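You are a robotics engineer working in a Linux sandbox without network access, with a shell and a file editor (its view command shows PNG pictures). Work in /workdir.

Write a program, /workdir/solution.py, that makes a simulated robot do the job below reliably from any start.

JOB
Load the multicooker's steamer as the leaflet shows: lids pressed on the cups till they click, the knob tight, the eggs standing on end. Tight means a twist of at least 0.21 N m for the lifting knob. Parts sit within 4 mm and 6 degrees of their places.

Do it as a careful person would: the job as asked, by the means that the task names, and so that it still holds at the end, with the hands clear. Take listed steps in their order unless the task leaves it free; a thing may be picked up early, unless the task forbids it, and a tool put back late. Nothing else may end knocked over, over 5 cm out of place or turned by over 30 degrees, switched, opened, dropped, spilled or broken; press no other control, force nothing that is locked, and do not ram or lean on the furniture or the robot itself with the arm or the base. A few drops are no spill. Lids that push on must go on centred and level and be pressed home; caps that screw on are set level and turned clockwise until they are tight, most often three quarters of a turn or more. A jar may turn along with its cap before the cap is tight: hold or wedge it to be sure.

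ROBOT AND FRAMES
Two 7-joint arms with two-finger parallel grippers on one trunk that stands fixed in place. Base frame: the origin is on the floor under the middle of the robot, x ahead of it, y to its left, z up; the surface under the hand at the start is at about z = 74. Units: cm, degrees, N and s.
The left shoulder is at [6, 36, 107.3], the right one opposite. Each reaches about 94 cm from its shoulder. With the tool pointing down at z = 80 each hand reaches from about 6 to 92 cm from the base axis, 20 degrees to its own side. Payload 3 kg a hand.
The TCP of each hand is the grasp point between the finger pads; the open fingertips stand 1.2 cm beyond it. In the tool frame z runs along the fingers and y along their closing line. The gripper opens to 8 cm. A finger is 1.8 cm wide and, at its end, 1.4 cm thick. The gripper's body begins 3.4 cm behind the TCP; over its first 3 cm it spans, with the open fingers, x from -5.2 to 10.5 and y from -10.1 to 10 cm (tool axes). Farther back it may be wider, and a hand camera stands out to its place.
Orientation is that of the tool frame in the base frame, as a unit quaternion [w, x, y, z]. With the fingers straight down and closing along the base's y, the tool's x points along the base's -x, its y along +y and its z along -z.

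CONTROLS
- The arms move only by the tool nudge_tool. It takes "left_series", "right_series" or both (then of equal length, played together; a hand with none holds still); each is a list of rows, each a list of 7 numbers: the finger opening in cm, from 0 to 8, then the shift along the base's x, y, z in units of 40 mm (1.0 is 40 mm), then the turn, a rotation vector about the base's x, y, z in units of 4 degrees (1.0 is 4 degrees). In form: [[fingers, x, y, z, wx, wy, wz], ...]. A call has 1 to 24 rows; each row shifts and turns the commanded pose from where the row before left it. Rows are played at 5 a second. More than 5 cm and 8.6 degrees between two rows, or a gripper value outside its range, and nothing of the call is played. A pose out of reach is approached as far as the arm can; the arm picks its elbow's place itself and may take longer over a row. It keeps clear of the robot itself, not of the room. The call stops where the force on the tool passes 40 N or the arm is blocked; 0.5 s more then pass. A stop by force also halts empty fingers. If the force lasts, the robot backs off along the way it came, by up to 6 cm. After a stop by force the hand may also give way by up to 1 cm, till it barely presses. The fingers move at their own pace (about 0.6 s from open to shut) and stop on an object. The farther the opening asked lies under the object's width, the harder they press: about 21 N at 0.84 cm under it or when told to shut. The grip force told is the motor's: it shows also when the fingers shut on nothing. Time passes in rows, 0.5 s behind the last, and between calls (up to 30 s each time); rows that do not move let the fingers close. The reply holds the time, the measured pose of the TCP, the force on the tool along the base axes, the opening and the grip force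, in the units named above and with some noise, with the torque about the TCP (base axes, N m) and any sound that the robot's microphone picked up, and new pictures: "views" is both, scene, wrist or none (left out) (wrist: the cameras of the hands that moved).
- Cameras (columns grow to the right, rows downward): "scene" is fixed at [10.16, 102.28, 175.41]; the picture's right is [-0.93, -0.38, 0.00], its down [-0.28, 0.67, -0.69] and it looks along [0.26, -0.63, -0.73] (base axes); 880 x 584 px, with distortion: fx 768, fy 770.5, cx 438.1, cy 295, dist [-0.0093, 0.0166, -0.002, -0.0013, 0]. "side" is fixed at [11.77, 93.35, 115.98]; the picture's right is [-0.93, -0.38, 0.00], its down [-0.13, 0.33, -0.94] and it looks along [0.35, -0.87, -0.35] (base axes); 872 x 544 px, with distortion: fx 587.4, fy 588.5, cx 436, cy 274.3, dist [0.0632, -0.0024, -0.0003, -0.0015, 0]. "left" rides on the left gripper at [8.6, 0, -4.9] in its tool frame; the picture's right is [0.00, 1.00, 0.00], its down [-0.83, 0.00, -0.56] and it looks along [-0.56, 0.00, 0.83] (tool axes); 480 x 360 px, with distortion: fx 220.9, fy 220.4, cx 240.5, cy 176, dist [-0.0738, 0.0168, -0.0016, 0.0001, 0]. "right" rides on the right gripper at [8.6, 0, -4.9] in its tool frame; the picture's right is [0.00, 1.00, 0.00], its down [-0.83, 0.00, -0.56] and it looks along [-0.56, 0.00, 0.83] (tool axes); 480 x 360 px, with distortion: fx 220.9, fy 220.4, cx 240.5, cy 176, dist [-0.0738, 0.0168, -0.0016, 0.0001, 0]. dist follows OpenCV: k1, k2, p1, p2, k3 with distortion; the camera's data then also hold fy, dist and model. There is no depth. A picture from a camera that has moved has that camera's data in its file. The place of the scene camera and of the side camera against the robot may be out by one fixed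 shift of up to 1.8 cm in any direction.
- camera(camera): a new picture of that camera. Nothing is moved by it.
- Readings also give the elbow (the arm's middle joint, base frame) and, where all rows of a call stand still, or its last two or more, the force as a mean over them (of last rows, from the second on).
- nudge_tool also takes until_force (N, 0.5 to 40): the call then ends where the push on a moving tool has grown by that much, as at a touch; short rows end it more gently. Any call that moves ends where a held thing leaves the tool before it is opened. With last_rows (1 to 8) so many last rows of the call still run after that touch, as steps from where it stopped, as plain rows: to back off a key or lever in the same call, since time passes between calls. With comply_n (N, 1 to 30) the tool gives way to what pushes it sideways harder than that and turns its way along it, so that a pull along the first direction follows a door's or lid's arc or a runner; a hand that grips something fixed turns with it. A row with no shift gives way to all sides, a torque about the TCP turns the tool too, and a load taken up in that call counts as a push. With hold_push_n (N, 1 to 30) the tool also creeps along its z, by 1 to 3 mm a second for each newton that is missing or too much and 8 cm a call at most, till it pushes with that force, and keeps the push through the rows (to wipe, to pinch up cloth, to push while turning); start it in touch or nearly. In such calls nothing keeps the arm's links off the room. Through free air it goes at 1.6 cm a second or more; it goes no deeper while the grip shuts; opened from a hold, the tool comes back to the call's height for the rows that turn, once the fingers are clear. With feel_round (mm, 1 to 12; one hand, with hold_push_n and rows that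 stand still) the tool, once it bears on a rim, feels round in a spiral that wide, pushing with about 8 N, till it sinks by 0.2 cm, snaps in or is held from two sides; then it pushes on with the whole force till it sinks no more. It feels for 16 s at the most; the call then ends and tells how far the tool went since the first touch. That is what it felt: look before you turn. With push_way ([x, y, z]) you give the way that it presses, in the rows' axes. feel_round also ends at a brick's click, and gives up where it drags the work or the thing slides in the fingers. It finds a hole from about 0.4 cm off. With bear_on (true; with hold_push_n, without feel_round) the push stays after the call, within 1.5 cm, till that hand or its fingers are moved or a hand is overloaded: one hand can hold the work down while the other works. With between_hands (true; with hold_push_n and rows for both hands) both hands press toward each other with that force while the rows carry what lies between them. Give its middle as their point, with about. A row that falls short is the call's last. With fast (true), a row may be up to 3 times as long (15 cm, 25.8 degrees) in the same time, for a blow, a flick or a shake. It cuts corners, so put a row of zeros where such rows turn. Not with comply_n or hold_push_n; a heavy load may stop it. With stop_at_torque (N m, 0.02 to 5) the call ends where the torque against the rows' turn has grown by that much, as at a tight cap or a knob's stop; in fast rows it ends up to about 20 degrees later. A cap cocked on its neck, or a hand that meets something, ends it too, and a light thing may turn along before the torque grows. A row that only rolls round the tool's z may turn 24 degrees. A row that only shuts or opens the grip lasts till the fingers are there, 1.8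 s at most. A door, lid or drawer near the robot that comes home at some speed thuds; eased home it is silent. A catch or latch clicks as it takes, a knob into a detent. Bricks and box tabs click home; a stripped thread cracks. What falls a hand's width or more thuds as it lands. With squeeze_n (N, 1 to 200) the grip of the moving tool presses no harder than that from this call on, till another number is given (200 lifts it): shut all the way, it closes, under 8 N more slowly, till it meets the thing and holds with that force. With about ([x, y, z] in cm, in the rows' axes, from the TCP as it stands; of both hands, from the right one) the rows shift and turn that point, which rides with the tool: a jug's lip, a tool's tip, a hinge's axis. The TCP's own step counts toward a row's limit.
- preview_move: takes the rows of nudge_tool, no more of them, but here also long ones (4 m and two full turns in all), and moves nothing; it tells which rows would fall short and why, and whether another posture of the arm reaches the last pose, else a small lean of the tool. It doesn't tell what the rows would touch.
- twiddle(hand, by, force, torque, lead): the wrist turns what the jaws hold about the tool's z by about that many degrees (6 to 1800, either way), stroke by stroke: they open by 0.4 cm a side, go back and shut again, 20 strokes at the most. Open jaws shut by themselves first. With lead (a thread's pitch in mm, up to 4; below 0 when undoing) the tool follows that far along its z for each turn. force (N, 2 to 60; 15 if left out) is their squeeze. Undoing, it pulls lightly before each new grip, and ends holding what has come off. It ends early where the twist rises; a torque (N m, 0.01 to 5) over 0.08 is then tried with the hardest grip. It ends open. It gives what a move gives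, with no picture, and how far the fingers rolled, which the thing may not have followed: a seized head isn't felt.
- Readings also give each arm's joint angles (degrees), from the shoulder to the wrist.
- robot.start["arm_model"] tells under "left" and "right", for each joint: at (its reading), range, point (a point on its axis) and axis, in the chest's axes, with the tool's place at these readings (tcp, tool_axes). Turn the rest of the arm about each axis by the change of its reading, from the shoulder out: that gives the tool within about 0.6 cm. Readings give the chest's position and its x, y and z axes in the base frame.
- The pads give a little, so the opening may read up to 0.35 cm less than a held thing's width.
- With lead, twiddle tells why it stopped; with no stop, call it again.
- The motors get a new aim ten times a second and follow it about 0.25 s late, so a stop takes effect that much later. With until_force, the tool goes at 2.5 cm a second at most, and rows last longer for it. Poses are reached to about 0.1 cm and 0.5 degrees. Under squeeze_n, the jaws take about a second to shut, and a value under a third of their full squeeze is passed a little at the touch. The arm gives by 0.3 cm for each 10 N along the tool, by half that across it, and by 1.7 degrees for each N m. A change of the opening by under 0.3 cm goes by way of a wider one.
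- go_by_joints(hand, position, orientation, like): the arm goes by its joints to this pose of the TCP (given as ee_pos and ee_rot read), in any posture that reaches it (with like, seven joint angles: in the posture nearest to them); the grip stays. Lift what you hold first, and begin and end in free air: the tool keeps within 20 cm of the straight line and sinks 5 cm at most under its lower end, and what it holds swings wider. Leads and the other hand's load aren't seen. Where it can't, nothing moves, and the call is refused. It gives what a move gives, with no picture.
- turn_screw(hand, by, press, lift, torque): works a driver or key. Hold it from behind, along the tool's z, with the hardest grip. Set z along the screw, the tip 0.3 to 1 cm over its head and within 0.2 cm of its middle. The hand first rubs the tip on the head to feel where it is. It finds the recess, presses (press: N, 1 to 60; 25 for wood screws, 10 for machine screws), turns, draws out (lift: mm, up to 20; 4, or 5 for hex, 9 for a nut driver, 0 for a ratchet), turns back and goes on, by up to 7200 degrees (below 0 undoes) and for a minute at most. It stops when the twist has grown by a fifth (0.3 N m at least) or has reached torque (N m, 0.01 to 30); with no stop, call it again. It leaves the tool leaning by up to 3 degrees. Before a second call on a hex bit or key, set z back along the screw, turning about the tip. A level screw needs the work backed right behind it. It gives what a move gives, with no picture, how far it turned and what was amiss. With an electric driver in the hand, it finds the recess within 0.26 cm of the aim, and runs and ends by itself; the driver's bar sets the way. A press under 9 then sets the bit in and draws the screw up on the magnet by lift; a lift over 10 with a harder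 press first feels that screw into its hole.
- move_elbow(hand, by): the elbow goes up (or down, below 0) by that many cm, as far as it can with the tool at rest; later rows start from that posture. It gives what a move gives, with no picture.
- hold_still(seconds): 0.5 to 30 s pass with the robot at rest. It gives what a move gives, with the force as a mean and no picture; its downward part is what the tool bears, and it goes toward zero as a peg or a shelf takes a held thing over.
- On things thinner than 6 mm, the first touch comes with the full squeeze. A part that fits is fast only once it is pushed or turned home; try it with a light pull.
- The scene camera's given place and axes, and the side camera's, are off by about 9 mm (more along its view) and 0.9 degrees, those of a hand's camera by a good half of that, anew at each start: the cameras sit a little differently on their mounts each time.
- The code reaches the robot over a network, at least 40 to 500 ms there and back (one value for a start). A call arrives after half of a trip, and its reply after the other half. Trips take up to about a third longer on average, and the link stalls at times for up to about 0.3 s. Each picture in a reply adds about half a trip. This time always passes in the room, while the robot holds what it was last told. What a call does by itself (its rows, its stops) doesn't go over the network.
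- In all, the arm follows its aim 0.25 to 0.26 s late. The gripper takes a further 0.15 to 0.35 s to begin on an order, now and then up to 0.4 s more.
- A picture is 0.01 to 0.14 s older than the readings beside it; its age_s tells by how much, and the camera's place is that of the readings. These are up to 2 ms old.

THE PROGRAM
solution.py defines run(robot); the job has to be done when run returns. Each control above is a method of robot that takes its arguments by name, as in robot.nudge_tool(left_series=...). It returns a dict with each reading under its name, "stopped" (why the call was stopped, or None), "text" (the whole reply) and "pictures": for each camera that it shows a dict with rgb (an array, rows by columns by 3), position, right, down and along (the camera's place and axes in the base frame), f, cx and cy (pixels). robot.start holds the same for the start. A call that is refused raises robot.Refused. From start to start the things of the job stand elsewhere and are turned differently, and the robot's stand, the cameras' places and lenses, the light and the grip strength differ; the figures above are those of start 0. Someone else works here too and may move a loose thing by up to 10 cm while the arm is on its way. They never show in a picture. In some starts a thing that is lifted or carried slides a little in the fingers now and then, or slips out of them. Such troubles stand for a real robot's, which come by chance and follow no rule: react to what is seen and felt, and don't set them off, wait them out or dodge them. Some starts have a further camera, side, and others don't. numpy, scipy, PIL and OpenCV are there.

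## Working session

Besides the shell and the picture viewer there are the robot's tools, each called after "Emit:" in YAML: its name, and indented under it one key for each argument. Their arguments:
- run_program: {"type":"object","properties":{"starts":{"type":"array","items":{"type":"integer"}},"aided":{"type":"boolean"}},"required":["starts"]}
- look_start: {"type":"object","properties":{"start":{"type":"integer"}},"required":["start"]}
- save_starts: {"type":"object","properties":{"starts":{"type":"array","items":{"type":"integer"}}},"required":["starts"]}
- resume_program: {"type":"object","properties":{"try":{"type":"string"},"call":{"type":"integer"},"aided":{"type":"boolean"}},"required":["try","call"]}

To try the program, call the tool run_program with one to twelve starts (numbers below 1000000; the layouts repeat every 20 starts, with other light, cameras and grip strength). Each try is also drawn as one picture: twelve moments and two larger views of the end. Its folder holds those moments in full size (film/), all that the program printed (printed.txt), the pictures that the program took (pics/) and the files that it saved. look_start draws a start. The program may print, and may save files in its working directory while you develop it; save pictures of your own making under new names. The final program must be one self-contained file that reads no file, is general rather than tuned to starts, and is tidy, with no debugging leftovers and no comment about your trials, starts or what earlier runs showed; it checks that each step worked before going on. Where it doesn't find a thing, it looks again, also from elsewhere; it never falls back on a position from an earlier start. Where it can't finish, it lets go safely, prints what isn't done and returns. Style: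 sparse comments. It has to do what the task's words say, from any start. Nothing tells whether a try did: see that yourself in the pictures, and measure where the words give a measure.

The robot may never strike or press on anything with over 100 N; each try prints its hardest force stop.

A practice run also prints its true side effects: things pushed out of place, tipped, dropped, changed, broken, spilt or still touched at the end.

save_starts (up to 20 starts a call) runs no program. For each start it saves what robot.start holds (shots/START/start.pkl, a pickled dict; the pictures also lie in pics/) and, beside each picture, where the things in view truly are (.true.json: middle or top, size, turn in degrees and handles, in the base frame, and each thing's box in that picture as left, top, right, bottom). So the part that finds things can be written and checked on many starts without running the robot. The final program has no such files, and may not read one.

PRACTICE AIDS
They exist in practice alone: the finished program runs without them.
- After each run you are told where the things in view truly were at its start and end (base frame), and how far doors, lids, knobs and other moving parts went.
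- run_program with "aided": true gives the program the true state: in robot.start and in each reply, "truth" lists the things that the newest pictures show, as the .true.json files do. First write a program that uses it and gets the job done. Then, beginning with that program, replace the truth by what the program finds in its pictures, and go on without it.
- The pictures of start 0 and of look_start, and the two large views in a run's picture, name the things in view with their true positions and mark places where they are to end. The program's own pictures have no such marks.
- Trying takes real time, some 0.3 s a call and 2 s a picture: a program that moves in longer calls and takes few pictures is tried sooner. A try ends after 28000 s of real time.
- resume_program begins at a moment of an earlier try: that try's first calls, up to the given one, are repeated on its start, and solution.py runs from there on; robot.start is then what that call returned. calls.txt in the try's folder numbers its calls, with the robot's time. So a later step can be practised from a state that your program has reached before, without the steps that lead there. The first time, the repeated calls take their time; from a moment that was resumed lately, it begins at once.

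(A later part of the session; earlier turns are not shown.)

Emit:
run_program:
  starts: [100,101,102,103,104,105,106,107,108,109,110,111]
  aided: false

```text
start 100: the program ran to its end; ended at 1335 s after 472 calls; force stops 0; side effects: none; picture: runs/030_start100/film.png
truly, at the start (base frame, cm): steamer base middle [49.8, 4.0, 79.7], turned -41.0 degrees; pudding cup middle [29.7, 19.4, 76.1], turned 39.0 degrees; pudding cup middle [35.5, 52.2, 76.1], turned -6.0 degrees; pudding cup middle [32.2, 40.8, 76.1], turned 28.0 degrees; pudding cup middle [37.2, 30.2, 76.1], turned -125.0 degrees; spacer sleeve middle [54.5, 47.0, 77.4], turned 78.0 degrees; egg rack middle [52.5, 33.6, 75.0], turned -91.0 degrees; brown egg middle [45.6, -18.7, 77.5], turned -91.0 degrees; brown egg middle [45.5, -25.5, 77.5], turned -91.0 degrees; brown egg middle [45.4, -32.3, 77.5], turned -91.0 degrees; brown egg middle [52.4, -18.8, 77.5], turned -91.0 degrees; brown egg middle [52.3, -25.6, 77.5], turned -91.0 degrees; brown egg middle [52.2, -32.4, 77.5], turned -91.0 degrees; cup lid middle [26.5, -12.5, 75.1], turned -19.0 degrees; cup lid middle [28.9, -22.5, 75.1], turned -120.0 degrees; cup lid middle [29.5, 4.5, 75.1], turned 147.0 degrees
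truly, at the end (base frame, cm): steamer base middle [49.8, 4.0, 79.7], turned -41.0 degrees; pudding cup middle [55.4, 4.3, 76.5], turned -13.0 degrees; pudding cup middle [49.4, 9.6, 76.5], turned -78.0 degrees; pudding cup middle [44.1, 3.7, 76.5], turned -108.0 degrees; pudding cup middle [50.1, -1.5, 76.5], turned 132.0 degrees; spacer sleeve middle [49.8, 4.0, 79.0], turned 36.0 degrees; egg rack middle [49.8, 4.0, 83.4], turned -101.0 degrees; brown egg middle [51.0, 10.1, 84.2], turned -61.0 degrees; brown egg middle [45.1, 8.1, 84.2], turned -14.0 degrees; brown egg middle [43.9, 2.0, 84.2], turned -25.0 degrees; brown egg middle [55.6, 6.0, 84.2], turned -92.0 degrees; brown egg middle [54.4, -0.1, 84.2], turned 166.0 degrees; brown egg middle [48.6, -2.1, 84.2], turned -53.0 degrees; cup lid middle [50.1, -1.5, 79.2], turned -1.0 degrees; cup lid middle [44.1, 3.7, 79.2], turned -71.0 degrees; cup lid middle [55.4, 4.3, 79.2], turned 115.0 degrees
Trying again: the egg does not sit right.
The steamer is loaded.

start 101: the program ran to its end; ended at 1204 s after 435 calls; force stops 0; side effects: none; picture: runs/030_start101/film.png
truly, at the start (base frame, cm): steamer base middle [51.7, 8.8, 79.7], turned -85.0 degrees; pudding cup middle [35.9, 18.8, 76.1], turned 156.0 degrees; pudding cup middle [35.7, 53.8, 76.1], turned 92.0 degrees; pudding cup middle [35.6, 35.5, 76.1], turned 29.0 degrees; pudding cup middle [37.7, 44.7, 76.1], turned -102.0 degrees; spacer sleeve middle [25.9, 34.1, 77.4], turned -28.0 degrees; egg rack middle [55.4, 35.4, 75.0], turned 139.0 degrees; brown egg middle [52.2, -7.8, 77.5], turned -102.0 degrees; brown egg middle [50.9, -14.5, 77.5], turned -102.0 degrees; brown egg middle [49.5, -21.2, 77.5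], turned -102.0 degrees; brown egg middle [58.9, -9.2, 77.5], turned -102.0 degrees; brown egg middle [57.5, -15.9, 77.5], turned -102.0 degrees; brown egg middle [56.2, -22.5, 77.5], turned -102.0 degrees; cup lid middle [29.9, -6.7, 75.1], turned -103.0 degrees; cup lid middle [29.3, -18.4, 75.1], turned -109.0 degrees; cup lid middle [33.6, 5.7, 75.1], turned 4.0 degrees
truly, at the end (base frame, cm): steamer base middle [51.7, 8.8, 79.7], turned -85.0 degrees; pudding cup middle [56.0, 5.2, 76.5], turned 142.0 degrees; pudding cup middle [47.4, 12.4, 76.5], turned -2.0 degrees; pudding cup middle [48.1, 4.5, 76.5], turned -45.0 degrees; pudding cup middle [55.3, 13.0, 76.5], turned 123.0 degrees; spacer sleeve middle [51.7, 8.8, 79.0], turned -52.0 degrees; egg rack middle [51.7, 8.8, 83.4], turned 95.0 degrees; brown egg middle [56.8, 12.3, 84.2], turned -156.0 degrees; brown egg middle [57.3, 6.2, 84.2], turned -96.0 degrees; brown egg middle [52.2, 2.6, 84.2], turned -56.0 degrees; brown egg middle [51.2, 14.9, 84.2], turned -46.0 degrees; brown egg middle [46.1, 11.4, 84.2], turned -157.0 degrees; brown egg middle [46.6, 5.2, 84.2], turned -86.0 degrees; cup lid middle [55.3, 13.0, 79.2], turned -88.0 degrees; cup lid middle [47.4, 12.4, 79.2], turned -34.0 degrees; cup lid middle [56.0, 5.2, 79.2], turned 49.0 degrees
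The steamer is loaded.

start 102: the program ran to its end; ended at 1231 s after 449 calls; force stops 0; side effects: none; picture: runs/030_start102/film.png
truly, at the start (base frame, cm): steamer base middle [49.6, 6.0, 79.7], turned -90.0 degrees; pudding cup middle [40.8, 47.6, 76.1], turned 50.0 degrees; pudding cup middle [31.9, 32.7, 76.1], turned 90.0 degrees; pudding cup middle [33.5, 7.9, 76.1], turned 120.0 degrees; pudding cup middle [33.0, 20.3, 76.1], turned -86.0 degrees; spacer sleeve middle [52.0, 19.3, 77.4], turned 33.0 degrees; egg rack middle [57.4, 38.9, 75.0], turned 81.0 degrees; brown egg middle [52.9, -17.7, 77.5], turned -59.0 degrees; brown egg middle [56.4, -23.5, 77.5], turned -59.0 degrees; brown egg middle [59.8, -29.4, 77.5], turned -59.0 degrees; brown egg middle [58.7, -14.2, 77.5], turned -59.0 degrees; brown egg middle [62.2, -20.1, 77.5], turned -59.0 degrees; brown egg middle [65.7, -25.9, 77.5], turned -59.0 degrees; cup lid middle [29.3, -3.8, 75.1], turned -139.0 degrees; cup lid middle [32.3, -16.2, 75.1], turned -72.0 degrees; cup lid middle [40.7, -9.5, 75.1], turned 0.0 degrees
truly, at the end (base frame, cm): steamer base middle [49.5, 6.0, 79.7], turned -90.0 degrees; pudding cup middle [45.5, 2.0, 76.5], turned -90.0 degrees; pudding cup middle [45.6, 9.9, 76.5], turned 120.0 degrees; pudding cup middle [53.4, 1.9, 76.5], turned 110.0 degrees; pudding cup middle [53.5, 9.8, 76.5], turned -85.0 degrees; spacer sleeve middle [49.5, 6.0, 79.0], turned 24.0 degrees; egg rack middle [49.5, 5.9, 83.4], turned 30.0 degrees; brown egg middle [49.5, 12.1, 84.2], turned 80.0 degrees; brown egg middle [44.2, 9.0, 84.2], turned -38.0 degrees; brown egg middle [49.6, -0.3, 84.2], turned -18.0 degrees; brown egg middle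 [54.9, 9.1, 84.2], turned -69.0 degrees; brown egg middle [54.9, 2.9, 84.2], turned 171.0 degrees; brown egg middle [44.2, 2.8, 84.2], turned -49.0 degrees; cup lid middle [53.5, 9.8, 79.2], turned -129.0 degrees; cup lid middle [45.6, 9.9, 79.2], turned -21.0 degrees; cup lid middle [53.4, 1.9, 79.2], turned 50.0 degrees
Trying again: the cup is not between the fingers.
The steamer is loaded.

start 103: the program ran to its end; ended at 1266 s after 449 calls; force stops 0; side effects: none; picture: runs/030_start103/film.png
truly, at the start (base frame, cm): steamer base middle [47.0, 11.1, 79.7], turned 89.0 degrees; pudding cup middle [29.6, 19.1, 76.1], turned -41.0 degrees; pudding cup middle [29.8, 43.7, 76.1], turned 132.0 degrees; pudding cup middle [46.3, 27.9, 76.1], turned 156.0 degrees; pudding cup middle [32.6, 34.8, 76.1], turned -65.0 degrees; spacer sleeve middle [41.0, 44.9, 77.4], turned -139.0 degrees; egg rack middle [61.3, 39.2, 75.0], turned 175.0 degrees; brown egg middle [48.8, -5.2, 77.5], turned -90.0 degrees; brown egg middle [48.9, -12.0, 77.5], turned -90.0 degrees; brown egg middle [49.0, -18.8, 77.5], turned -90.0 degrees; brown egg middle [55.6, -5.2, 77.5], turned -90.0 degrees; brown egg middle [55.7, -12.0, 77.5], turned -90.0 degrees; brown egg middle [55.8, -18.8, 77.5], turned -90.0 degrees; cup lid middle [34.7, -6.8, 75.1], turned 90.0 degrees; cup lid middle [26.7, -14.9, 75.1], turned -103.0 degrees; cup lid middle [31.0, 3.1, 75.1], turned -2.0 degrees
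truly, at the end (base frame, cm): steamer base middle [46.9, 11.1, 79.7], turned 89.0 degrees; pudding cup middle [50.7, 7.0, 76.5], turned -21.0 degrees; pudding cup middle [43.0, 7.2, 76.5], turned 21.0 degrees; pudding cup middle [51.0, 14.9, 76.5], turned -165.0 degrees; pudding cup middle [43.0, 15.0, 76.5], turned -17.0 degrees; spacer sleeve middle [46.9, 11.1, 79.0], turned 179.0 degrees; egg rack middle [46.9, 11.0, 83.4], turned 149.0 degrees; brown egg middle [52.3, 14.0, 84.2], turned -170.0 degrees; brown egg middle [47.0, 17.2, 84.2], turned -11.0 degrees; brown egg middle [52.3, 7.8, 84.2], turned -140.0 degrees; brown egg middle [41.5, 8.0, 84.2], turned 142.0 degrees; brown egg middle [46.8, 4.8, 84.2], turned -171.0 degrees; brown egg middle [41.6, 14.2, 84.2], turned -140.0 degrees; cup lid middle [50.7, 7.0, 79.2], turned 119.0 degrees; cup lid middle [43.0, 7.2, 79.2], turned -133.0 degrees; cup lid middle [51.0, 14.9, 79.2], turned -3.0 degrees
The steamer is loaded.

start 104: the program ran to its end; ended at 1212 s after 456 calls; force stops 0; side effects: none; picture: runs/030_start104/film.png
truly, at the start (base frame, cm): steamer base middle [62.6, 9.9, 79.7], turned -155.0 degrees; pudding cup middle [35.7, 17.1, 76.1], turned -151.0 degrees; pudding cup middle [48.8, 29.1, 76.1], turned -145.0 degrees; pudding cup middle [45.2, 17.8, 76.1], turned 61.0 degrees; pudding cup middle [45.0, 48.3, 76.1], turned -118.0 degrees; spacer sleeve middle [42.9, 6.5, 77.4], turned 79.0 degrees; egg rack middle [72.1, 41.1, 75.0], turned 30.0 degrees; brown egg middle [60.2, -11.8, 77.5], turned -82.0 degrees; brown egg middle [61.2, -18.5, 77.5], turned -82.0 degrees; brown egg middle [62.1, -25.3, 77.5], turned -82.0 degrees; brown egg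 middle [66.9, -10.9, 77.5], turned -82.0 degrees; brown egg middle [67.9, -17.6, 77.5], turned -82.0 degrees; brown egg middle [47.6, -40.3, 76.8], turned -110.0 degrees; cup lid middle [39.3, -13.0, 75.1], turned -101.0 degrees; cup lid middle [38.8, -23.5, 75.1], turned -114.0 degrees; cup lid middle [50.1, -11.0, 75.1], turned 55.0 degrees
truly, at the end (base frame, cm): steamer base middle [62.6, 9.9, 79.7], turned -155.0 degrees; pudding cup middle [60.7, 4.6, 76.5], turned 144.0 degrees; pudding cup middle [64.5, 15.1, 76.5], turned 160.0 degrees; pudding cup middle [67.9, 8.0, 76.5], turned 76.0 degrees; pudding cup middle [57.3, 11.8, 76.5], turned -114.0 degrees; spacer sleeve middle [62.7, 9.8, 79.0], turned 75.0 degrees; egg rack middle [62.7, 9.9, 83.4], turned 25.0 degrees; brown egg middle [68.3, 12.5, 84.2], turned -47.0 degrees; brown egg middle [57.6, 13.4, 84.2], turned -37.0 degrees; brown egg middle [62.1, 3.7, 84.2], turned -47.0 degrees; brown egg middle [63.2, 16.1, 84.2], turned -97.0 degrees; brown egg middle [67.7, 6.3, 84.2], turned 13.0 degrees; brown egg middle [57.1, 7.3, 84.2], turned -86.0 degrees; cup lid middle [64.5, 15.1, 79.2], turned 15.0 degrees; cup lid middle [57.3, 11.8, 79.2], turned -127.0 degrees; cup lid middle [67.9, 8.0, 79.2], turned 50.0 degrees
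The steamer is loaded.

start 105: the program ran to its end; ended at 1708 s after 553 calls; force stops 0; side effects: none; picture: runs/030_start105/film.png
truly, at the start (base frame, cm): steamer base middle [48.5, 4.7, 79.7], turned -91.0 degrees; pudding cup middle [36.0, 30.1, 76.1], turned 168.0 degrees; pudding cup middle [28.0, 39.1, 76.1], turned 100.0 degrees; pudding cup middle [28.4, 12.9, 76.1], turned 49.0 degrees; pudding cup middle [29.5, 51.4, 76.1], turned -142.0 degrees; spacer sleeve middle [27.1, 27.0, 77.4], turned 93.0 degrees; egg rack middle [51.9, 41.6, 75.0], turned 104.0 degrees; brown egg middle [53.7, -11.5, 77.5], turned -91.0 degrees; brown egg middle [53.5, -18.3, 77.5], turned -91.0 degrees; brown egg middle [53.4, -25.1, 77.5], turned -91.0 degrees; brown egg middle [60.5, -11.6, 77.5], turned -91.0 degrees; brown egg middle [60.3, -18.4, 77.5], turned -91.0 degrees; brown egg middle [57.4, -36.4, 76.8], turned 58.0 degrees; cup lid middle [28.5, -3.1, 75.1], turned -99.0 degrees; cup lid middle [29.0, -20.6, 75.1], turned 95.0 degrees; cup lid middle [33.4, -11.6, 75.1], turned -75.0 degrees
truly, at the end (base frame, cm): steamer base middle [48.4, 4.7, 79.7], turned -91.0 degrees; pudding cup middle [52.3, 0.7, 76.5], turned 97.0 degrees; pudding cup middle [44.5, 0.9, 76.5], turned -41.0 degrees; pudding cup middle [52.5, 8.6, 76.5], turned 39.0 degrees; pudding cup middle [44.6, 8.8, 76.5], turned 7.0 degrees; spacer sleeve middle [48.4, 4.7, 79.0], turned 63.0 degrees; egg rack middle [48.4, 4.7, 83.4], turned 89.0 degrees; brown egg middle [48.5, 10.9, 84.2], turned -52.0 degrees; brown egg middle [53.8, 1.5, 84.2], turned -101.0 degrees; brown egg middle [48.3, -1.5, 84.2], turned -41.0 degrees; brown egg middle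 [53.8, 7.7, 84.2], turned -72.0 degrees; brown egg middle [43.1, 7.9, 84.2], turned -100.0 degrees; brown egg middle [43.0, 1.7, 84.2], turned 87.0 degrees; cup lid middle [52.5, 8.6, 79.2], turned -101.0 degrees; cup lid middle [44.5, 0.9, 79.2], turned 63.0 degrees; cup lid middle [52.3, 0.7, 79.2], turned -26.0 degrees
Trying again: the cup is not between the fingers.
Trying again: the knob slipped out of the fingers.
Trying again: the knob slipped out of the fingers.
The steamer is loaded.

start 106: the program ran to its end; ended at 1389 s after 443 calls; force stops 0; side effects: st egg3 broken; picture: runs/030_start106/film.png
truly, at the start (base frame, cm): steamer base middle [60.2, 15.7, 79.7], turned -129.0 degrees; pudding cup middle [45.6, 33.3, 76.1], turned -94.0 degrees; pudding cup middle [37.2, 27.4, 76.1], turned 76.0 degrees; pudding cup middle [41.8, 14.9, 76.1], turned 55.0 degrees; pudding cup middle [37.3, 49.8, 76.1], turned -88.0 degrees; spacer sleeve middle [48.2, 45.0, 77.4], turned -113.0 degrees; egg rack middle [62.7, 45.0, 75.0], turned 13.0 degrees; brown egg middle [57.9, -9.2, 77.5], turned -90.0 degrees; brown egg middle [57.9, -16.0, 77.5], turned -90.0 degrees; brown egg middle [57.9, -22.8, 77.5], turned -90.0 degrees; brown egg middle [64.7, -9.2, 77.5], turned -90.0 degrees; brown egg middle [64.7, -16.0, 77.5], turned -90.0 degrees; brown egg middle [76.8, -26.2, 76.8], turned -111.0 degrees; cup lid middle [48.2, -6.4, 75.1], turned -110.0 degrees; cup lid middle [38.0, -11.8, 75.1], turned -63.0 degrees; cup lid middle [34.9, -1.5, 75.1], turned -102.0 degrees
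truly, at the end (base frame, cm): steamer base middle [60.2, 15.7, 79.7], turned -129.0 degrees; pudding cup middle [60.8, 10.2, 76.5], turned 166.0 degrees; pudding cup middle [59.5, 21.2, 76.5], turned 70.0 degrees; pudding cup middle [65.7, 16.4, 76.5], turned 75.0 degrees; pudding cup middle [54.6, 15.1, 76.5], turned -126.0 degrees; spacer sleeve middle [60.2, 15.7, 79.0], turned -151.0 degrees; egg rack middle [60.2, 15.7, 83.4], turned -9.0 degrees; brown egg middle [64.1, 20.5, 84.2], turned -18.0 degrees; brown egg middle [58.0, 21.5, 84.2], turned -78.0 degrees; brown egg middle [62.4, 9.9, 84.2], turned -29.0 degrees; brown egg middle [-843.8, 1004.2, -6002.3], turned 120.0 degrees; brown egg middle [66.3, 14.7, 84.2], turned -49.0 degrees; brown egg middle [54.1, 16.7, 84.2], turned -110.0 degrees; cup lid middle [65.7, 16.4, 79.2], turned -79.0 degrees; cup lid middle [59.5, 21.2, 79.2], turned -42.0 degrees; cup lid middle [60.8, 10.2, 79.2], turned -101.0 degrees
Trying again: the cup is not between the fingers.
Trying again: the rack slipped out of the fingers.
Trying again: the egg slipped out of the fingers.
Giving up: the egg could not be put in its place.
Not done: 1 egg(s) not in place, egg broken.

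start 107: the program ran to its end; ended at 1279 s after 439 calls; force stops 0; side effects: none; picture: runs/030_start107/film.png
truly, at the start (base frame, cm): steamer base middle [57.6, 18.2, 79.7], turned 175.0 degrees; pudding cup middle [33.0, 37.3, 76.1], turned 94.0 degrees; pudding cup middle [34.3, 47.0, 76.1], turned -176.0 degrees; pudding cup middle [32.8, 12.4, 76.1], turned -115.0 degrees; pudding cup middle [42.1, 15.5, 76.1], turned 131.0 degrees; spacer sleeve middle [39.2, 34.9, 77.4], turned 110.0 degrees; egg rack middle [55.3, 44.1, 75.0], turned -113.0 degrees; brown egg middle [51.4, -14.5, 77.5], turned -70.0 degrees; brown egg middle [53.7, -20.9, 77.5], turned -70.0 degrees; brown egg middle [56.1, -27.2, 77.5], turned -70.0 degrees; brown egg middle [57.8, -12.1, 77.5], turned -70.0 degrees; brown egg middle [60.1, -18.5, 77.5], turned -70.0 degrees; brown egg middle [62.5, -24.9, 77.5], turned -70.0 degrees; cup lid middle [30.0, -7.1, 75.1], turned -54.0 degrees; cup lid middle [31.9, -19.2, 75.1], turned -69.0 degrees; cup lid middle [39.1, 3.5, 75.1], turned 128.0 degrees
truly, at the end (base frame, cm): steamer base middle [57.6, 18.2, 79.7], turned 174.0 degrees; pudding cup middle [53.2, 14.7, 76.5], turned -11.0 degrees; pudding cup middle [53.9, 22.5, 76.5], turned 148.0 degrees; pudding cup middle [61.1, 13.9, 76.5], turned -110.0 degrees; pudding cup middle [61.8, 21.8, 76.5], turned -174.0 degrees; spacer sleeve middle [57.5, 18.3, 79.0], turned 105.0 degrees; egg rack middle [57.5, 18.2, 83.4], turned -125.0 degrees; brown egg middle [54.9, 23.9, 84.2], turned -44.0 degrees; brown egg middle [63.7, 17.7, 84.2], turned -76.0 degrees; brown egg middle [54.0, 13.2, 84.2], turned -35.0 degrees; brown egg middle [61.1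, 23.3, 84.2], turned 64.0 degrees; brown egg middle [51.4, 18.8, 84.2], turned 14.0 degrees; brown egg middle [60.1, 12.6, 84.2], turned -6.0 degrees; cup lid middle [61.1, 13.9, 79.2], turned -9.0 degrees; cup lid middle [53.2, 14.7, 79.2], turned -115.0 degrees; cup lid middle [61.8, 21.8, 79.2], turned -167.0 degrees
The steamer is loaded.

start 108: the program ran to its end; ended at 1624 s after 572 calls; force stops 0; side effects: none; picture: runs/030_start108/film.png
truly, at the start (base frame, cm): steamer base middle [54.7, 2.8, 79.7], turned 0.0 degrees; pudding cup middle [38.6, -4.6, 76.1], turned 162.0 degrees; pudding cup middle [30.7, 26.0, 76.1], turned -43.0 degrees; pudding cup middle [34.6, 35.1, 76.1], turned 94.0 degrees; pudding cup middle [41.0, 19.8, 76.1], turned 148.0 degrees; spacer sleeve middle [45.5, 48.3, 77.4], turned 124.0 degrees; egg rack middle [59.2, 33.2, 75.0], turned -159.0 degrees; brown egg middle [54.9, -13.4, 77.5], turned -116.0 degrees; brown egg middle [51.9, -19.5, 77.5], turned -116.0 degrees; brown egg middle [48.9, -25.6, 77.5], turned -116.0 degrees; brown egg middle [61.0, -16.4, 77.5], turned -116.0 degrees; brown egg middle [58.0, -22.5, 77.5], turned -116.0 degrees; brown egg middle [47.7, -38.3, 76.8], turned -11.0 degrees; cup lid middle [29.2, -5.3, 75.1], turned 172.0 degrees; cup lid middle [28.9, -23.9, 75.1], turned -127.0 degrees; cup lid middle [34.6, -13.7, 75.1], turned -78.0 degrees
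truly, at the end (base frame, cm): steamer base middle [54.7, 2.7, 79.7], turned 0.0 degrees; pudding cup middle [58.7, -1.1, 76.5], turned 153.0 degrees; pudding cup middle [50.8, -1.3, 76.5], turned -112.0 degrees; pudding cup middle [50.7, 6.7, 76.5], turned -165.0 degrees; pudding cup middle [58.7, 6.7, 76.5], turned 79.0 degrees; spacer sleeve middle [54.7, 2.7, 79.0], turned 75.0 degrees; egg rack middle [54.7, 2.8, 83.4], turned -179.0 degrees; brown egg middle [57.7, 8.2, 84.2], turned 174.0 degrees; brown egg middle [51.5, 8.1, 84.2], turned 14.0 degrees; brown egg middle [57.9, -2.6, 84.2], turned -45.0 degrees; brown egg middle [48.5, 2.7, 84.2], turned -136.0 degrees; brown egg middle [60.9, 2.8, 84.2], turned 174.0 degrees; brown egg middle [51.7, -2.7, 84.2], turned -85.0 degrees; cup lid middle [58.7, 6.7, 79.2], turned -177.0 degrees; cup lid middle [50.7, 6.7, 79.2], turned -127.0 degrees; cup lid middle [58.7, -1.1, 79.2], turned -68.0 degrees
Trying again: the egg slipped out of the fingers.
Trying again: the egg slipped out of the fingers.
The steamer is loaded.

start 109: the program ran to its end; ended at 1256 s after 467 calls; force stops 0; side effects: none; picture: runs/030_start109/film.png
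truly, at the start (base frame, cm): steamer base middle [54.9, 0.0, 79.7], turned 78.0 degrees; pudding cup middle [38.1, 5.4, 76.1], turned 17.0 degrees; pudding cup middle [26.0, 21.6, 76.1], turned 93.0 degrees; pudding cup middle [34.2, 17.7, 76.1], turned -64.0 degrees; pudding cup middle [40.6, 41.8, 76.1], turned 81.0 degrees; spacer sleeve middle [29.7, 6.5, 77.4], turned -24.0 degrees; egg rack middle [52.6, 25.7, 75.0], turned 102.0 degrees; brown egg middle [53.2, -17.0, 77.5], turned -103.0 degrees; brown egg middle [51.7, -23.6, 77.5], turned -103.0 degrees; brown egg middle [50.1, -30.2, 77.5], turned -103.0 degrees; brown egg middle [59.9, -18.6, 77.5], turned -103.0 degrees; brown egg middle [58.3, -25.2, 77.5], turned -103.0 degrees; brown egg middle [44.4, -40.6, 76.8], turned -94.0 degrees; cup lid middle [36.0, -17.8, 75.1], turned -77.0 degrees; cup lid middle [27.4, -23.2, 75.1], turned -120.0 degrees; cup lid middle [31.8, -5.6, 75.1], turned -19.0 degrees
truly, at the end (base frame, cm): steamer base middle [54.8, 0.0, 79.7], turned 79.0 degrees; pudding cup middle [59.5, 3.1, 76.5], turned -4.0 degrees; pudding cup middle [50.2, -3.1, 76.5], turned 81.0 degrees; pudding cup middle [57.9, -4.6, 76.5], turned -75.0 degrees; pudding cup middle [51.7, 4.6, 76.5], turned 62.0 degrees; spacer sleeve middle [54.8, 0.0, 79.0], turned -15.0 degrees; egg rack middle [54.8, 0.0, 83.4], turned 78.0 degrees; brown egg middle [60.7, 1.9, 84.2], turned 175.0 degrees; brown egg middle [50.2, 4.1, 84.2], turned 15.0 degrees; brown egg middle [53.6, -6.1, 84.2], turned -65.0 degrees; brown egg middle [56.1, 6.0, 84.2], turned -56.0 degrees; brown egg middle [59.4, -4.2, 84.2], turned -175.0 degrees; brown egg middle [48.9, -2.0, 84.2], turned 104.0 degrees; cup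 lid middle [57.9, -4.6, 79.2], turned -148.0 degrees; cup lid middle [50.2, -3.1, 79.2], turned -162.0 degrees; cup lid middle [59.5, 3.1, 79.2], turned -70.0 degrees
The steamer is loaded.

start 110: the program ran to its end; ended at 1370 s after 504 calls; force stops 0; side effects: none; picture: runs/030_start110/film.png
truly, at the start (base frame, cm): steamer base middle [70.9, 12.6, 79.7], turned 17.0 degrees; pudding cup middle [42.5, 11.5, 76.1], turned 168.0 degrees; pudding cup middle [53.2, 47.6, 76.1], turned 140.0 degrees; pudding cup middle [47.3, 21.2, 76.1], turned -90.0 degrees; pudding cup middle [43.1, 32.1, 76.1], turned -179.0 degrees; spacer sleeve middle [52.6, 39.3, 77.4], turned -174.0 degrees; egg rack middle [77.5, 36.8, 75.0], turned 86.0 degrees; brown egg middle [66.3, -12.4, 77.5], turned -100.0 degrees; brown egg middle [65.1, -19.1, 77.5], turned -100.0 degrees; brown egg middle [63.9, -25.8, 77.5], turned -100.0 degrees; brown egg middle [73.0, -13.7, 77.5], turned -100.0 degrees; brown egg middle [71.8, -20.4, 77.5], turned -100.0 degrees; brown egg middle [65.5, -43.2, 76.2], turned -78.0 degrees; cup lid middle [41.3, -1.8, 75.1], turned 50.0 degrees; cup lid middle [42.8, -12.8, 75.1], turned -75.0 degrees; cup lid middle [50.8, -3.3, 75.1], turned 135.0 degrees
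truly, at the end (base frame, cm): steamer base middle [70.9, 12.7, 79.7], turned 17.0 degrees; pudding cup middle [73.5, 17.7, 76.5], turned 125.0 degrees; pudding cup middle [65.8, 15.3, 76.5], turned 98.0 degrees; pudding cup middle [75.8, 10.1, 76.5], turned -73.0 degrees; pudding cup middle [68.3, 7.7, 76.5], turned 88.0 degrees; spacer sleeve middle [70.8, 12.7, 79.0], turned 173.0 degrees; egg rack middle [70.8, 12.7, 83.4], turned 77.0 degrees; brown egg middle [76.7, 14.5, 84.2], turned -62.0 degrees; brown egg middle [72.2, 18.7, 84.2], turned -123.0 degrees; brown egg middle [69.5, 6.6, 84.2], turned -73.0 degrees; brown egg middle [75.4, 8.4, 84.2], turned 47.0 degrees; brown egg middle [66.3, 16.9, 84.2], turned -102.0 degrees; brown egg middle [64.9, 10.8, 84.2], turned -178.0 degrees; cup lid middle [73.5, 17.7, 79.2], turned 147.0 degrees; cup lid middle [68.3, 7.7, 79.2], turned -107.0 degrees; cup lid middle [75.8, 10.1, 79.2], turned 142.0 degrees
The steamer is loaded.

start 111: the program ran to its end; ended at 1209 s after 447 calls; force stops 0; side effects: none; picture: runs/030_start111/film.png
truly, at the start (base frame, cm): steamer base middle [52.1, 5.5, 79.7], turned 142.0 degrees; pudding cup middle [24.7, 18.3, 76.1], turned 74.0 degrees; pudding cup middle [28.0, 34.7, 76.1], turned 17.0 degrees; pudding cup middle [32.9, 13.4, 76.1], turned 10.0 degrees; pudding cup middle [35.9, 51.7, 76.1], turned 21.0 degrees; spacer sleeve middle [45.6, 42.2, 77.4], turned -76.0 degrees; egg rack middle [63.1, 31.3, 75.0], turned 12.0 degrees; brown egg middle [47.9, -14.2, 77.5], turned -90.0 degrees; brown egg middle [47.9, -21.0, 77.5], turned -90.0 degrees; brown egg middle [47.9, -27.8, 77.5], turned -90.0 degrees; brown egg middle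 [54.7, -14.2, 77.5], turned -90.0 degrees; brown egg middle [54.7, -21.0, 77.5], turned -90.0 degrees; brown egg middle [44.6, -34.6, 76.8], turned 167.0 degrees; cup lid middle [36.9, -13.0, 75.1], turned -97.0 degrees; cup lid middle [27.0, -20.0, 75.1], turned -69.0 degrees; cup lid middle [34.2, 5.2, 75.1], turned -110.0 degrees
truly, at the end (base frame, cm): steamer base middle [52.1, 5.5, 79.7], turned 142.0 degrees; pudding cup middle [52.8, 0.0, 76.5], turned 55.0 degrees; pudding cup middle [46.5, 4.9, 76.5], turned -101.0 degrees; pudding cup middle [57.7, 6.1, 76.5], turned 41.0 degrees; pudding cup middle [51.4, 11.0, 76.5], turned -48.0 degrees; spacer sleeve middle [52.1, 5.5, 79.0], turned -114.0 degrees; egg rack middle [52.2, 5.5, 83.4], turned -38.0 degrees; brown egg middle [53.1, 11.6, 84.2], turned -59.0 degrees; brown egg middle [47.3, 9.3, 84.2], turned 22.0 degrees; brown egg middle [51.2, -0.7, 84.2], turned -48.0 degrees; brown egg middle [57.9, 7.8, 84.2], turned -88.0 degrees; brown egg middle [57.0, 1.6, 84.2], turned 2.0 degrees; brown egg middle [46.4, 3.2, 84.2], turned 128.0 degrees; cup lid middle [52.8, 0.0, 79.2], turned -105.0 degrees; cup lid middle [46.5, 4.9, 79.2], turned -18.0 degrees; cup lid middle [57.7, 6.1, 79.2], turned -130.0 degrees
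The steamer is loaded.
```

View /workdir/runs/030_start106/film.png

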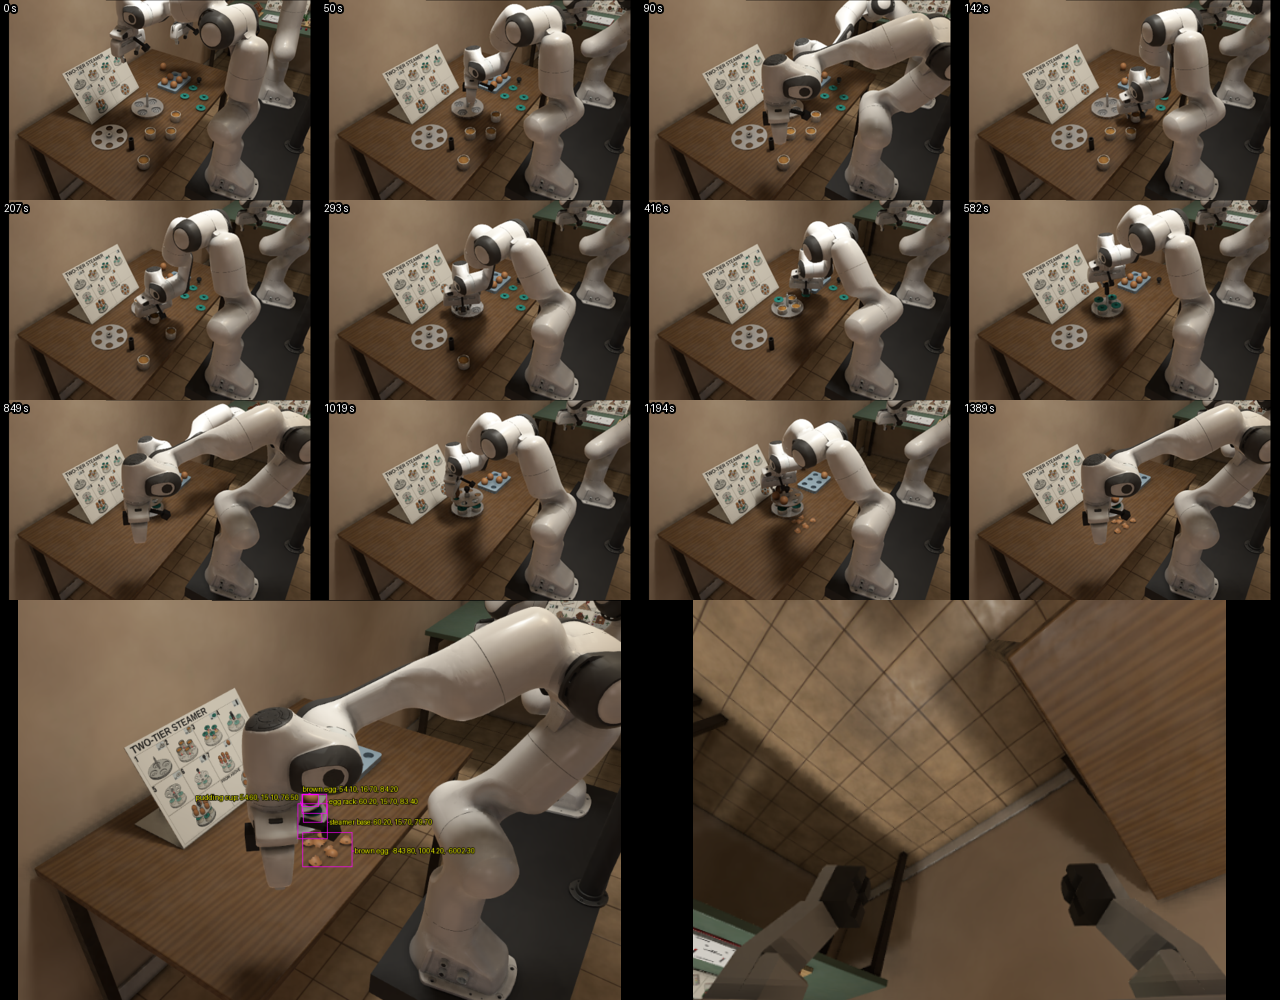

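```bash
cd /workdir; ls runs/030_start106 | head; wc -l runs/030_start106/calls.txt; tail -45 runs/030_start106/calls.txt | cut -c1-260; cat runs/030_start106/printed.txt
```

```text
calls.txt
film
film.png
pics
printed.txt
solution.py
443 runs/030_start106/calls.txt
399 1277.1 s nudge_tool
400 1278.2 s nudge_tool
401 1281.1 s nudge_tool
402 1285.2 s nudge_tool
403 1287.7 s nudge_tool
404 1289.5 s nudge_tool
405 1291.6 s nudge_tool
406 1292.8 s nudge_tool
407 1294.2 s preview_move
408 1298.6 s nudge_tool
409 1299.7 s nudge_tool
410 1300.5 s preview_move
411 1306.2 s nudge_tool
412 1307.4 s nudge_tool
413 1308.5 s nudge_tool
414 1309.8 s preview_move
415 1311.3 s nudge_tool
416 1318.1 s nudge_tool
417 1319.2 s nudge_tool
418 1321.6 s nudge_tool
419 1324.9 s nudge_tool
420 1326.0 s nudge_tool
421 1327.8 s nudge_tool
422 1330.6 s nudge_tool
423 1336.8 s nudge_tool
424 1338.4 s nudge_tool
425 1342.7 s nudge_tool
426 1343.9 s nudge_tool
427 1346.8 s nudge_tool
428 1348.4 s nudge_tool
429 1352.5 s nudge_tool
430 1355.0 s nudge_tool
431 1357.0 s nudge_tool
432 1359.2 s nudge_tool
433 1360.3 s nudge_tool
434 1361.7 s preview_move
435 1363.7 s nudge_tool
436 1364.8 s nudge_tool
437 1365.6 s preview_move
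438 1371.4 s nudge_tool
439 1372.5 s nudge_tool
440 1373.7 s nudge_tool
441 1379.8 s nudge_tool
442 1382.3 s nudge_tool
443 1388.4 s go_by_joints
Trying again: the cup is not between the fingers.
Trying again: the rack slipped out of the fingers.
Trying again: the egg slipped out of the fingers.
Giving up: the egg could not be put in its place.
Not done: 1 egg(s) not in place, egg broken.
```

```bash
cd /workdir; ls runs/030_start106/pics | grep png | tail -48 | tr '\n' ' '; sed -n 318,372p runs/030_start106/calls.txt | tr '\n' ';'; cat dev/mont.py | head -30
```

```text
259_left.png 262_left.png 271_left.png 274_left.png 278_left.png 281_left.png 284_left.png 287_left.png 293_left.png 300_left.png 306_right.png 309_right.png 315_right.png 335_right.png 341_left.png 344_left.png 350_left.png 358_left.png 362_left.png 366_left.png 370_left.png 373_left.png 383_left.png 386_left.png 392_left.png 399_left.png 402_left.png 405_left.png 409_left.png 412_left.png 416_left.png 423_left.png 427_left.png 431_left.png 438_right.png 441_right.png 443_right.png 446_right.png 453_right.png 459_right.png 462_right.png 466_right.png 470_right.png 474_right.png 480_right.png 487_right.png 490_right.png 494_right.png 318 1051.5 s preview_move;319 1053.0 s nudge_tool;320 1059.2 s nudge_tool;321 1060.3 s nudge_tool;322 1062.7 s nudge_tool;323 1066.1 s nudge_tool;324 1067.2 s nudge_tool;325 1069.0 s nudge_tool;326 1071.9 s nudge_tool;327 1076.1 s nudge_tool;328 1082.0 s nudge_tool;329 1083.7 s nudge_tool;330 1085.6 s nudge_tool;331 1087.8 s preview_move;332 1092.3 s nudge_tool;333 1093.5 s nudge_tool;334 1095.9 s nudge_tool;335 1099.2 s nudge_tool;336 1100.4 s nudge_tool;337 1103.2 s nudge_tool;338 1109.6 s nudge_tool;339 1110.8 s nudge_tool;340 1116.6 s nudge_tool;341 1118.7 s nudge_tool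;342 1119.8 s nudge_tool;343 1122.7 s nudge_tool;344 1126.7 s nudge_tool;345 1129.2 s nudge_tool;346 1130.9 s nudge_tool;347 1133.2 s nudge_tool;348 1134.4 s nudge_tool;349 1135.7 s preview_move;350 1140.1 s nudge_tool;351 1141.2 s nudge_tool;352 1142.2 s preview_move;353 1147.8 s nudge_tool;354 1148.9 s nudge_tool;355 1151.1 s preview_move;356 1152.6 s nudge_tool;357 1158.8 s nudge_tool;358 1160.4 s nudge_tool;359 1162.8 s nudge_tool;360 1166.2 s nudge_tool;361 1167.3 s nudge_tool;362 1170.3 s nudge_tool;363 1176.0 s nudge_tool;364 1181.0 s nudge_tool;365 1182.1 s nudge_tool;366 1184.9 s nudge_tool;367 1188.7 s nudge_tool;368 1191.3 s nudge_tool;369 1193.4 s nudge_tool;370 1195.5 s nudge_tool;371 1196.6 s nudge_tool;372 1198.1 s preview_move;import cv2,sys,numpy as np
def mont(files,out,cols=3,scale=1.,crop=None):
    ims=[]
    for f in files:
        i=cv2.imread(f)
        if crop: i=i[crop[1]:crop[3],crop[0]:crop[2]]
        i=cv2.resize(i,None,fx=scale,fy=scale,interpolation=cv2.INTER_CUBIC)
        cv2.putText(i,f.split('/')[-1][:-4],(3,14),0,.5,(0,255,255),1); ims.append(i)
    h=max(i.shape[0] for i in ims); w=max(i.shape[1] for i in ims)
    rows=(len(ims)+cols-1)//cols
    M=np.zeros((rows*h,cols*w,3),np.uint8)
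    for k,i in enumerate(ims): M[k//cols*h:k//cols*h+i.shape[0],k%cols*w:k%cols*w+i.shape[1]]=i
    cv2.imwrite(out,M)
if __name__=='__main__':
    mont(sys.argv[4:],sys.argv[1],int(sys.argv[2]),float(sys.argv[3]))
```

```bash
cd /workdir; P=runs/030_start106/pics; python3 dev/mont.py view/m.png 4 .66 $P/358_left.png $P/362_left.png $P/366_left.png $P/370_left.png $P/373_left.png $P/383_left.png $P/386_left.png $P/392_left.png $P/399_left.png $P/402_left.png $P/487_right.png $P/494_right.png
```

```text
(no output)
```

View /workdir/view/m.png

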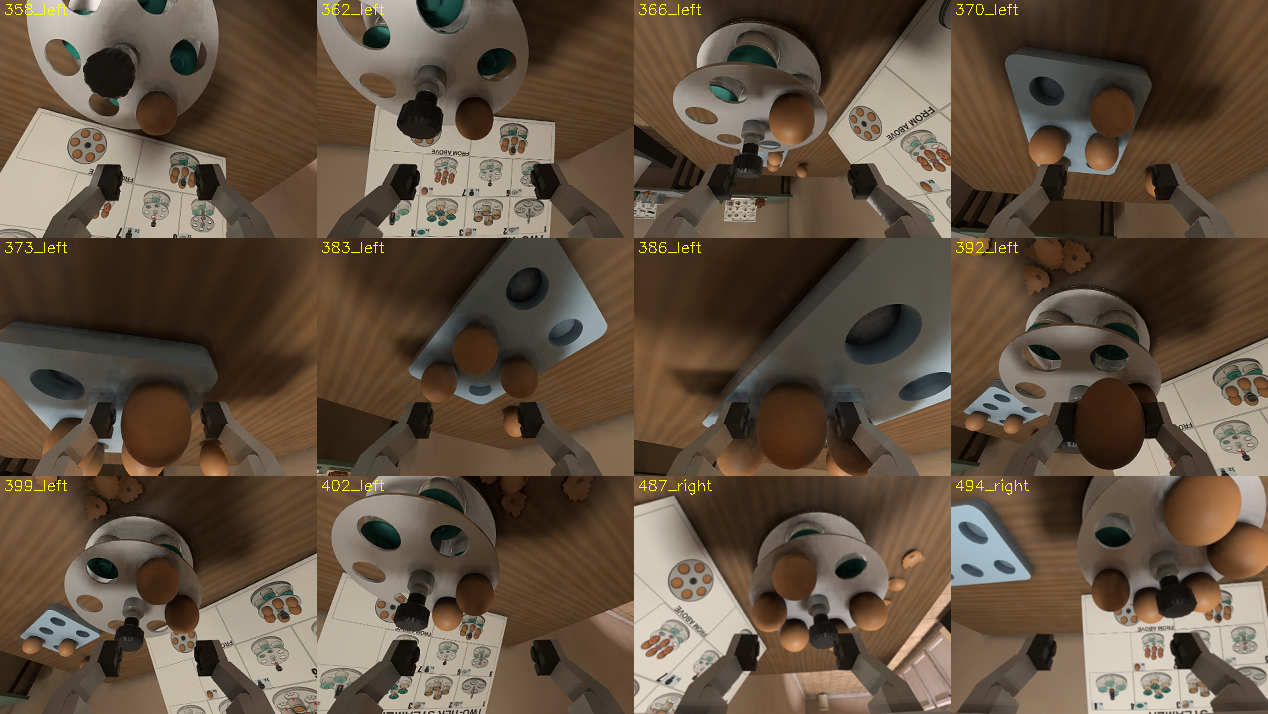

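```bash
cd /workdir; for s in 102 105 106; do echo $s; ls runs/030_start$s/pics | grep png | sed -n 20,48p | tr '\n' ' '; echo; done; cat runs/030_start102/pics/$(ls runs/030_start102/pics | grep json | sed -n 30p) | head -c 600
```

```text
102
041_right.png 045_right.png 052_left.png 055_left.png 061_left.png 065_left.png 068_left.png 075_left.png 083_left.png 091_right.png 094_right.png 100_right.png 107_right.png 113_left.png 116_left.png 125_left.png 133_left.png 140_right.png 143_right.png 149_right.png 156_right.png 163_left.png 166_left.png 172_left.png 178_left.png 185_right.png 188_right.png 195_right.png 202_right.png 
105
042_right.png 046_right.png 052_right.png 056_right.png 062_right.png 066_right.png 070_right.png 076_right.png 085_right.png 090_right.png 094_right.png 102_left.png 105_left.png 113_left.png 120_left.png 126_left.png 129_left.png 136_left.png 143_left.png 148_left.png 151_left.png 158_left.png 165_left.png 172_right.png 175_right.png 181_right.png 187_right.png 194_left.png 197_left.png 
106
045_right.png 049_right.png 056_left.png 059_left.png 069_left.png 077_left.png 082_left.png 086_left.png 094_left.png 101_left.png 105_left.png 109_left.png 114_left.png 118_left.png 121_left.png 126_left.png 133_left.png 136_left.png 140_left.png 146_left.png 153_left.png 157_left.png 160_left.png 166_left.png 172_left.png 177_left.png 180_left.png 186_left.png 192_left.png 
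{"position": [29.98, 12.24, 82.43], "right": [-0.9393, 0.3432, -0.0016], "down": [0.2827, 0.7763, 0.5634], "along": [0.1946, 0.5288, -0.8261], "f": 220.9, "cx": 240.5, "cy": 176.0, "fy": 220.4, "dist": [-0.0738, 0.0168, -0.0016, 0.0001, 0], "model": "radial", "age_s": 0.018}
```

```bash
cd /workdir; P=runs/030_start102/pics; Q=runs/030_start106/pics; python3 dev/mont.py view/m.png 4 .66 $P/052_left.png $P/055_left.png $P/061_left.png $P/065_left.png $Q/056_left.png $Q/059_left.png $Q/069_left.png $Q/077_left.png $Q/082_left.png $Q/086_left.png $Q/105_left.png $Q/109_left.png
```

```text
(no output)
```

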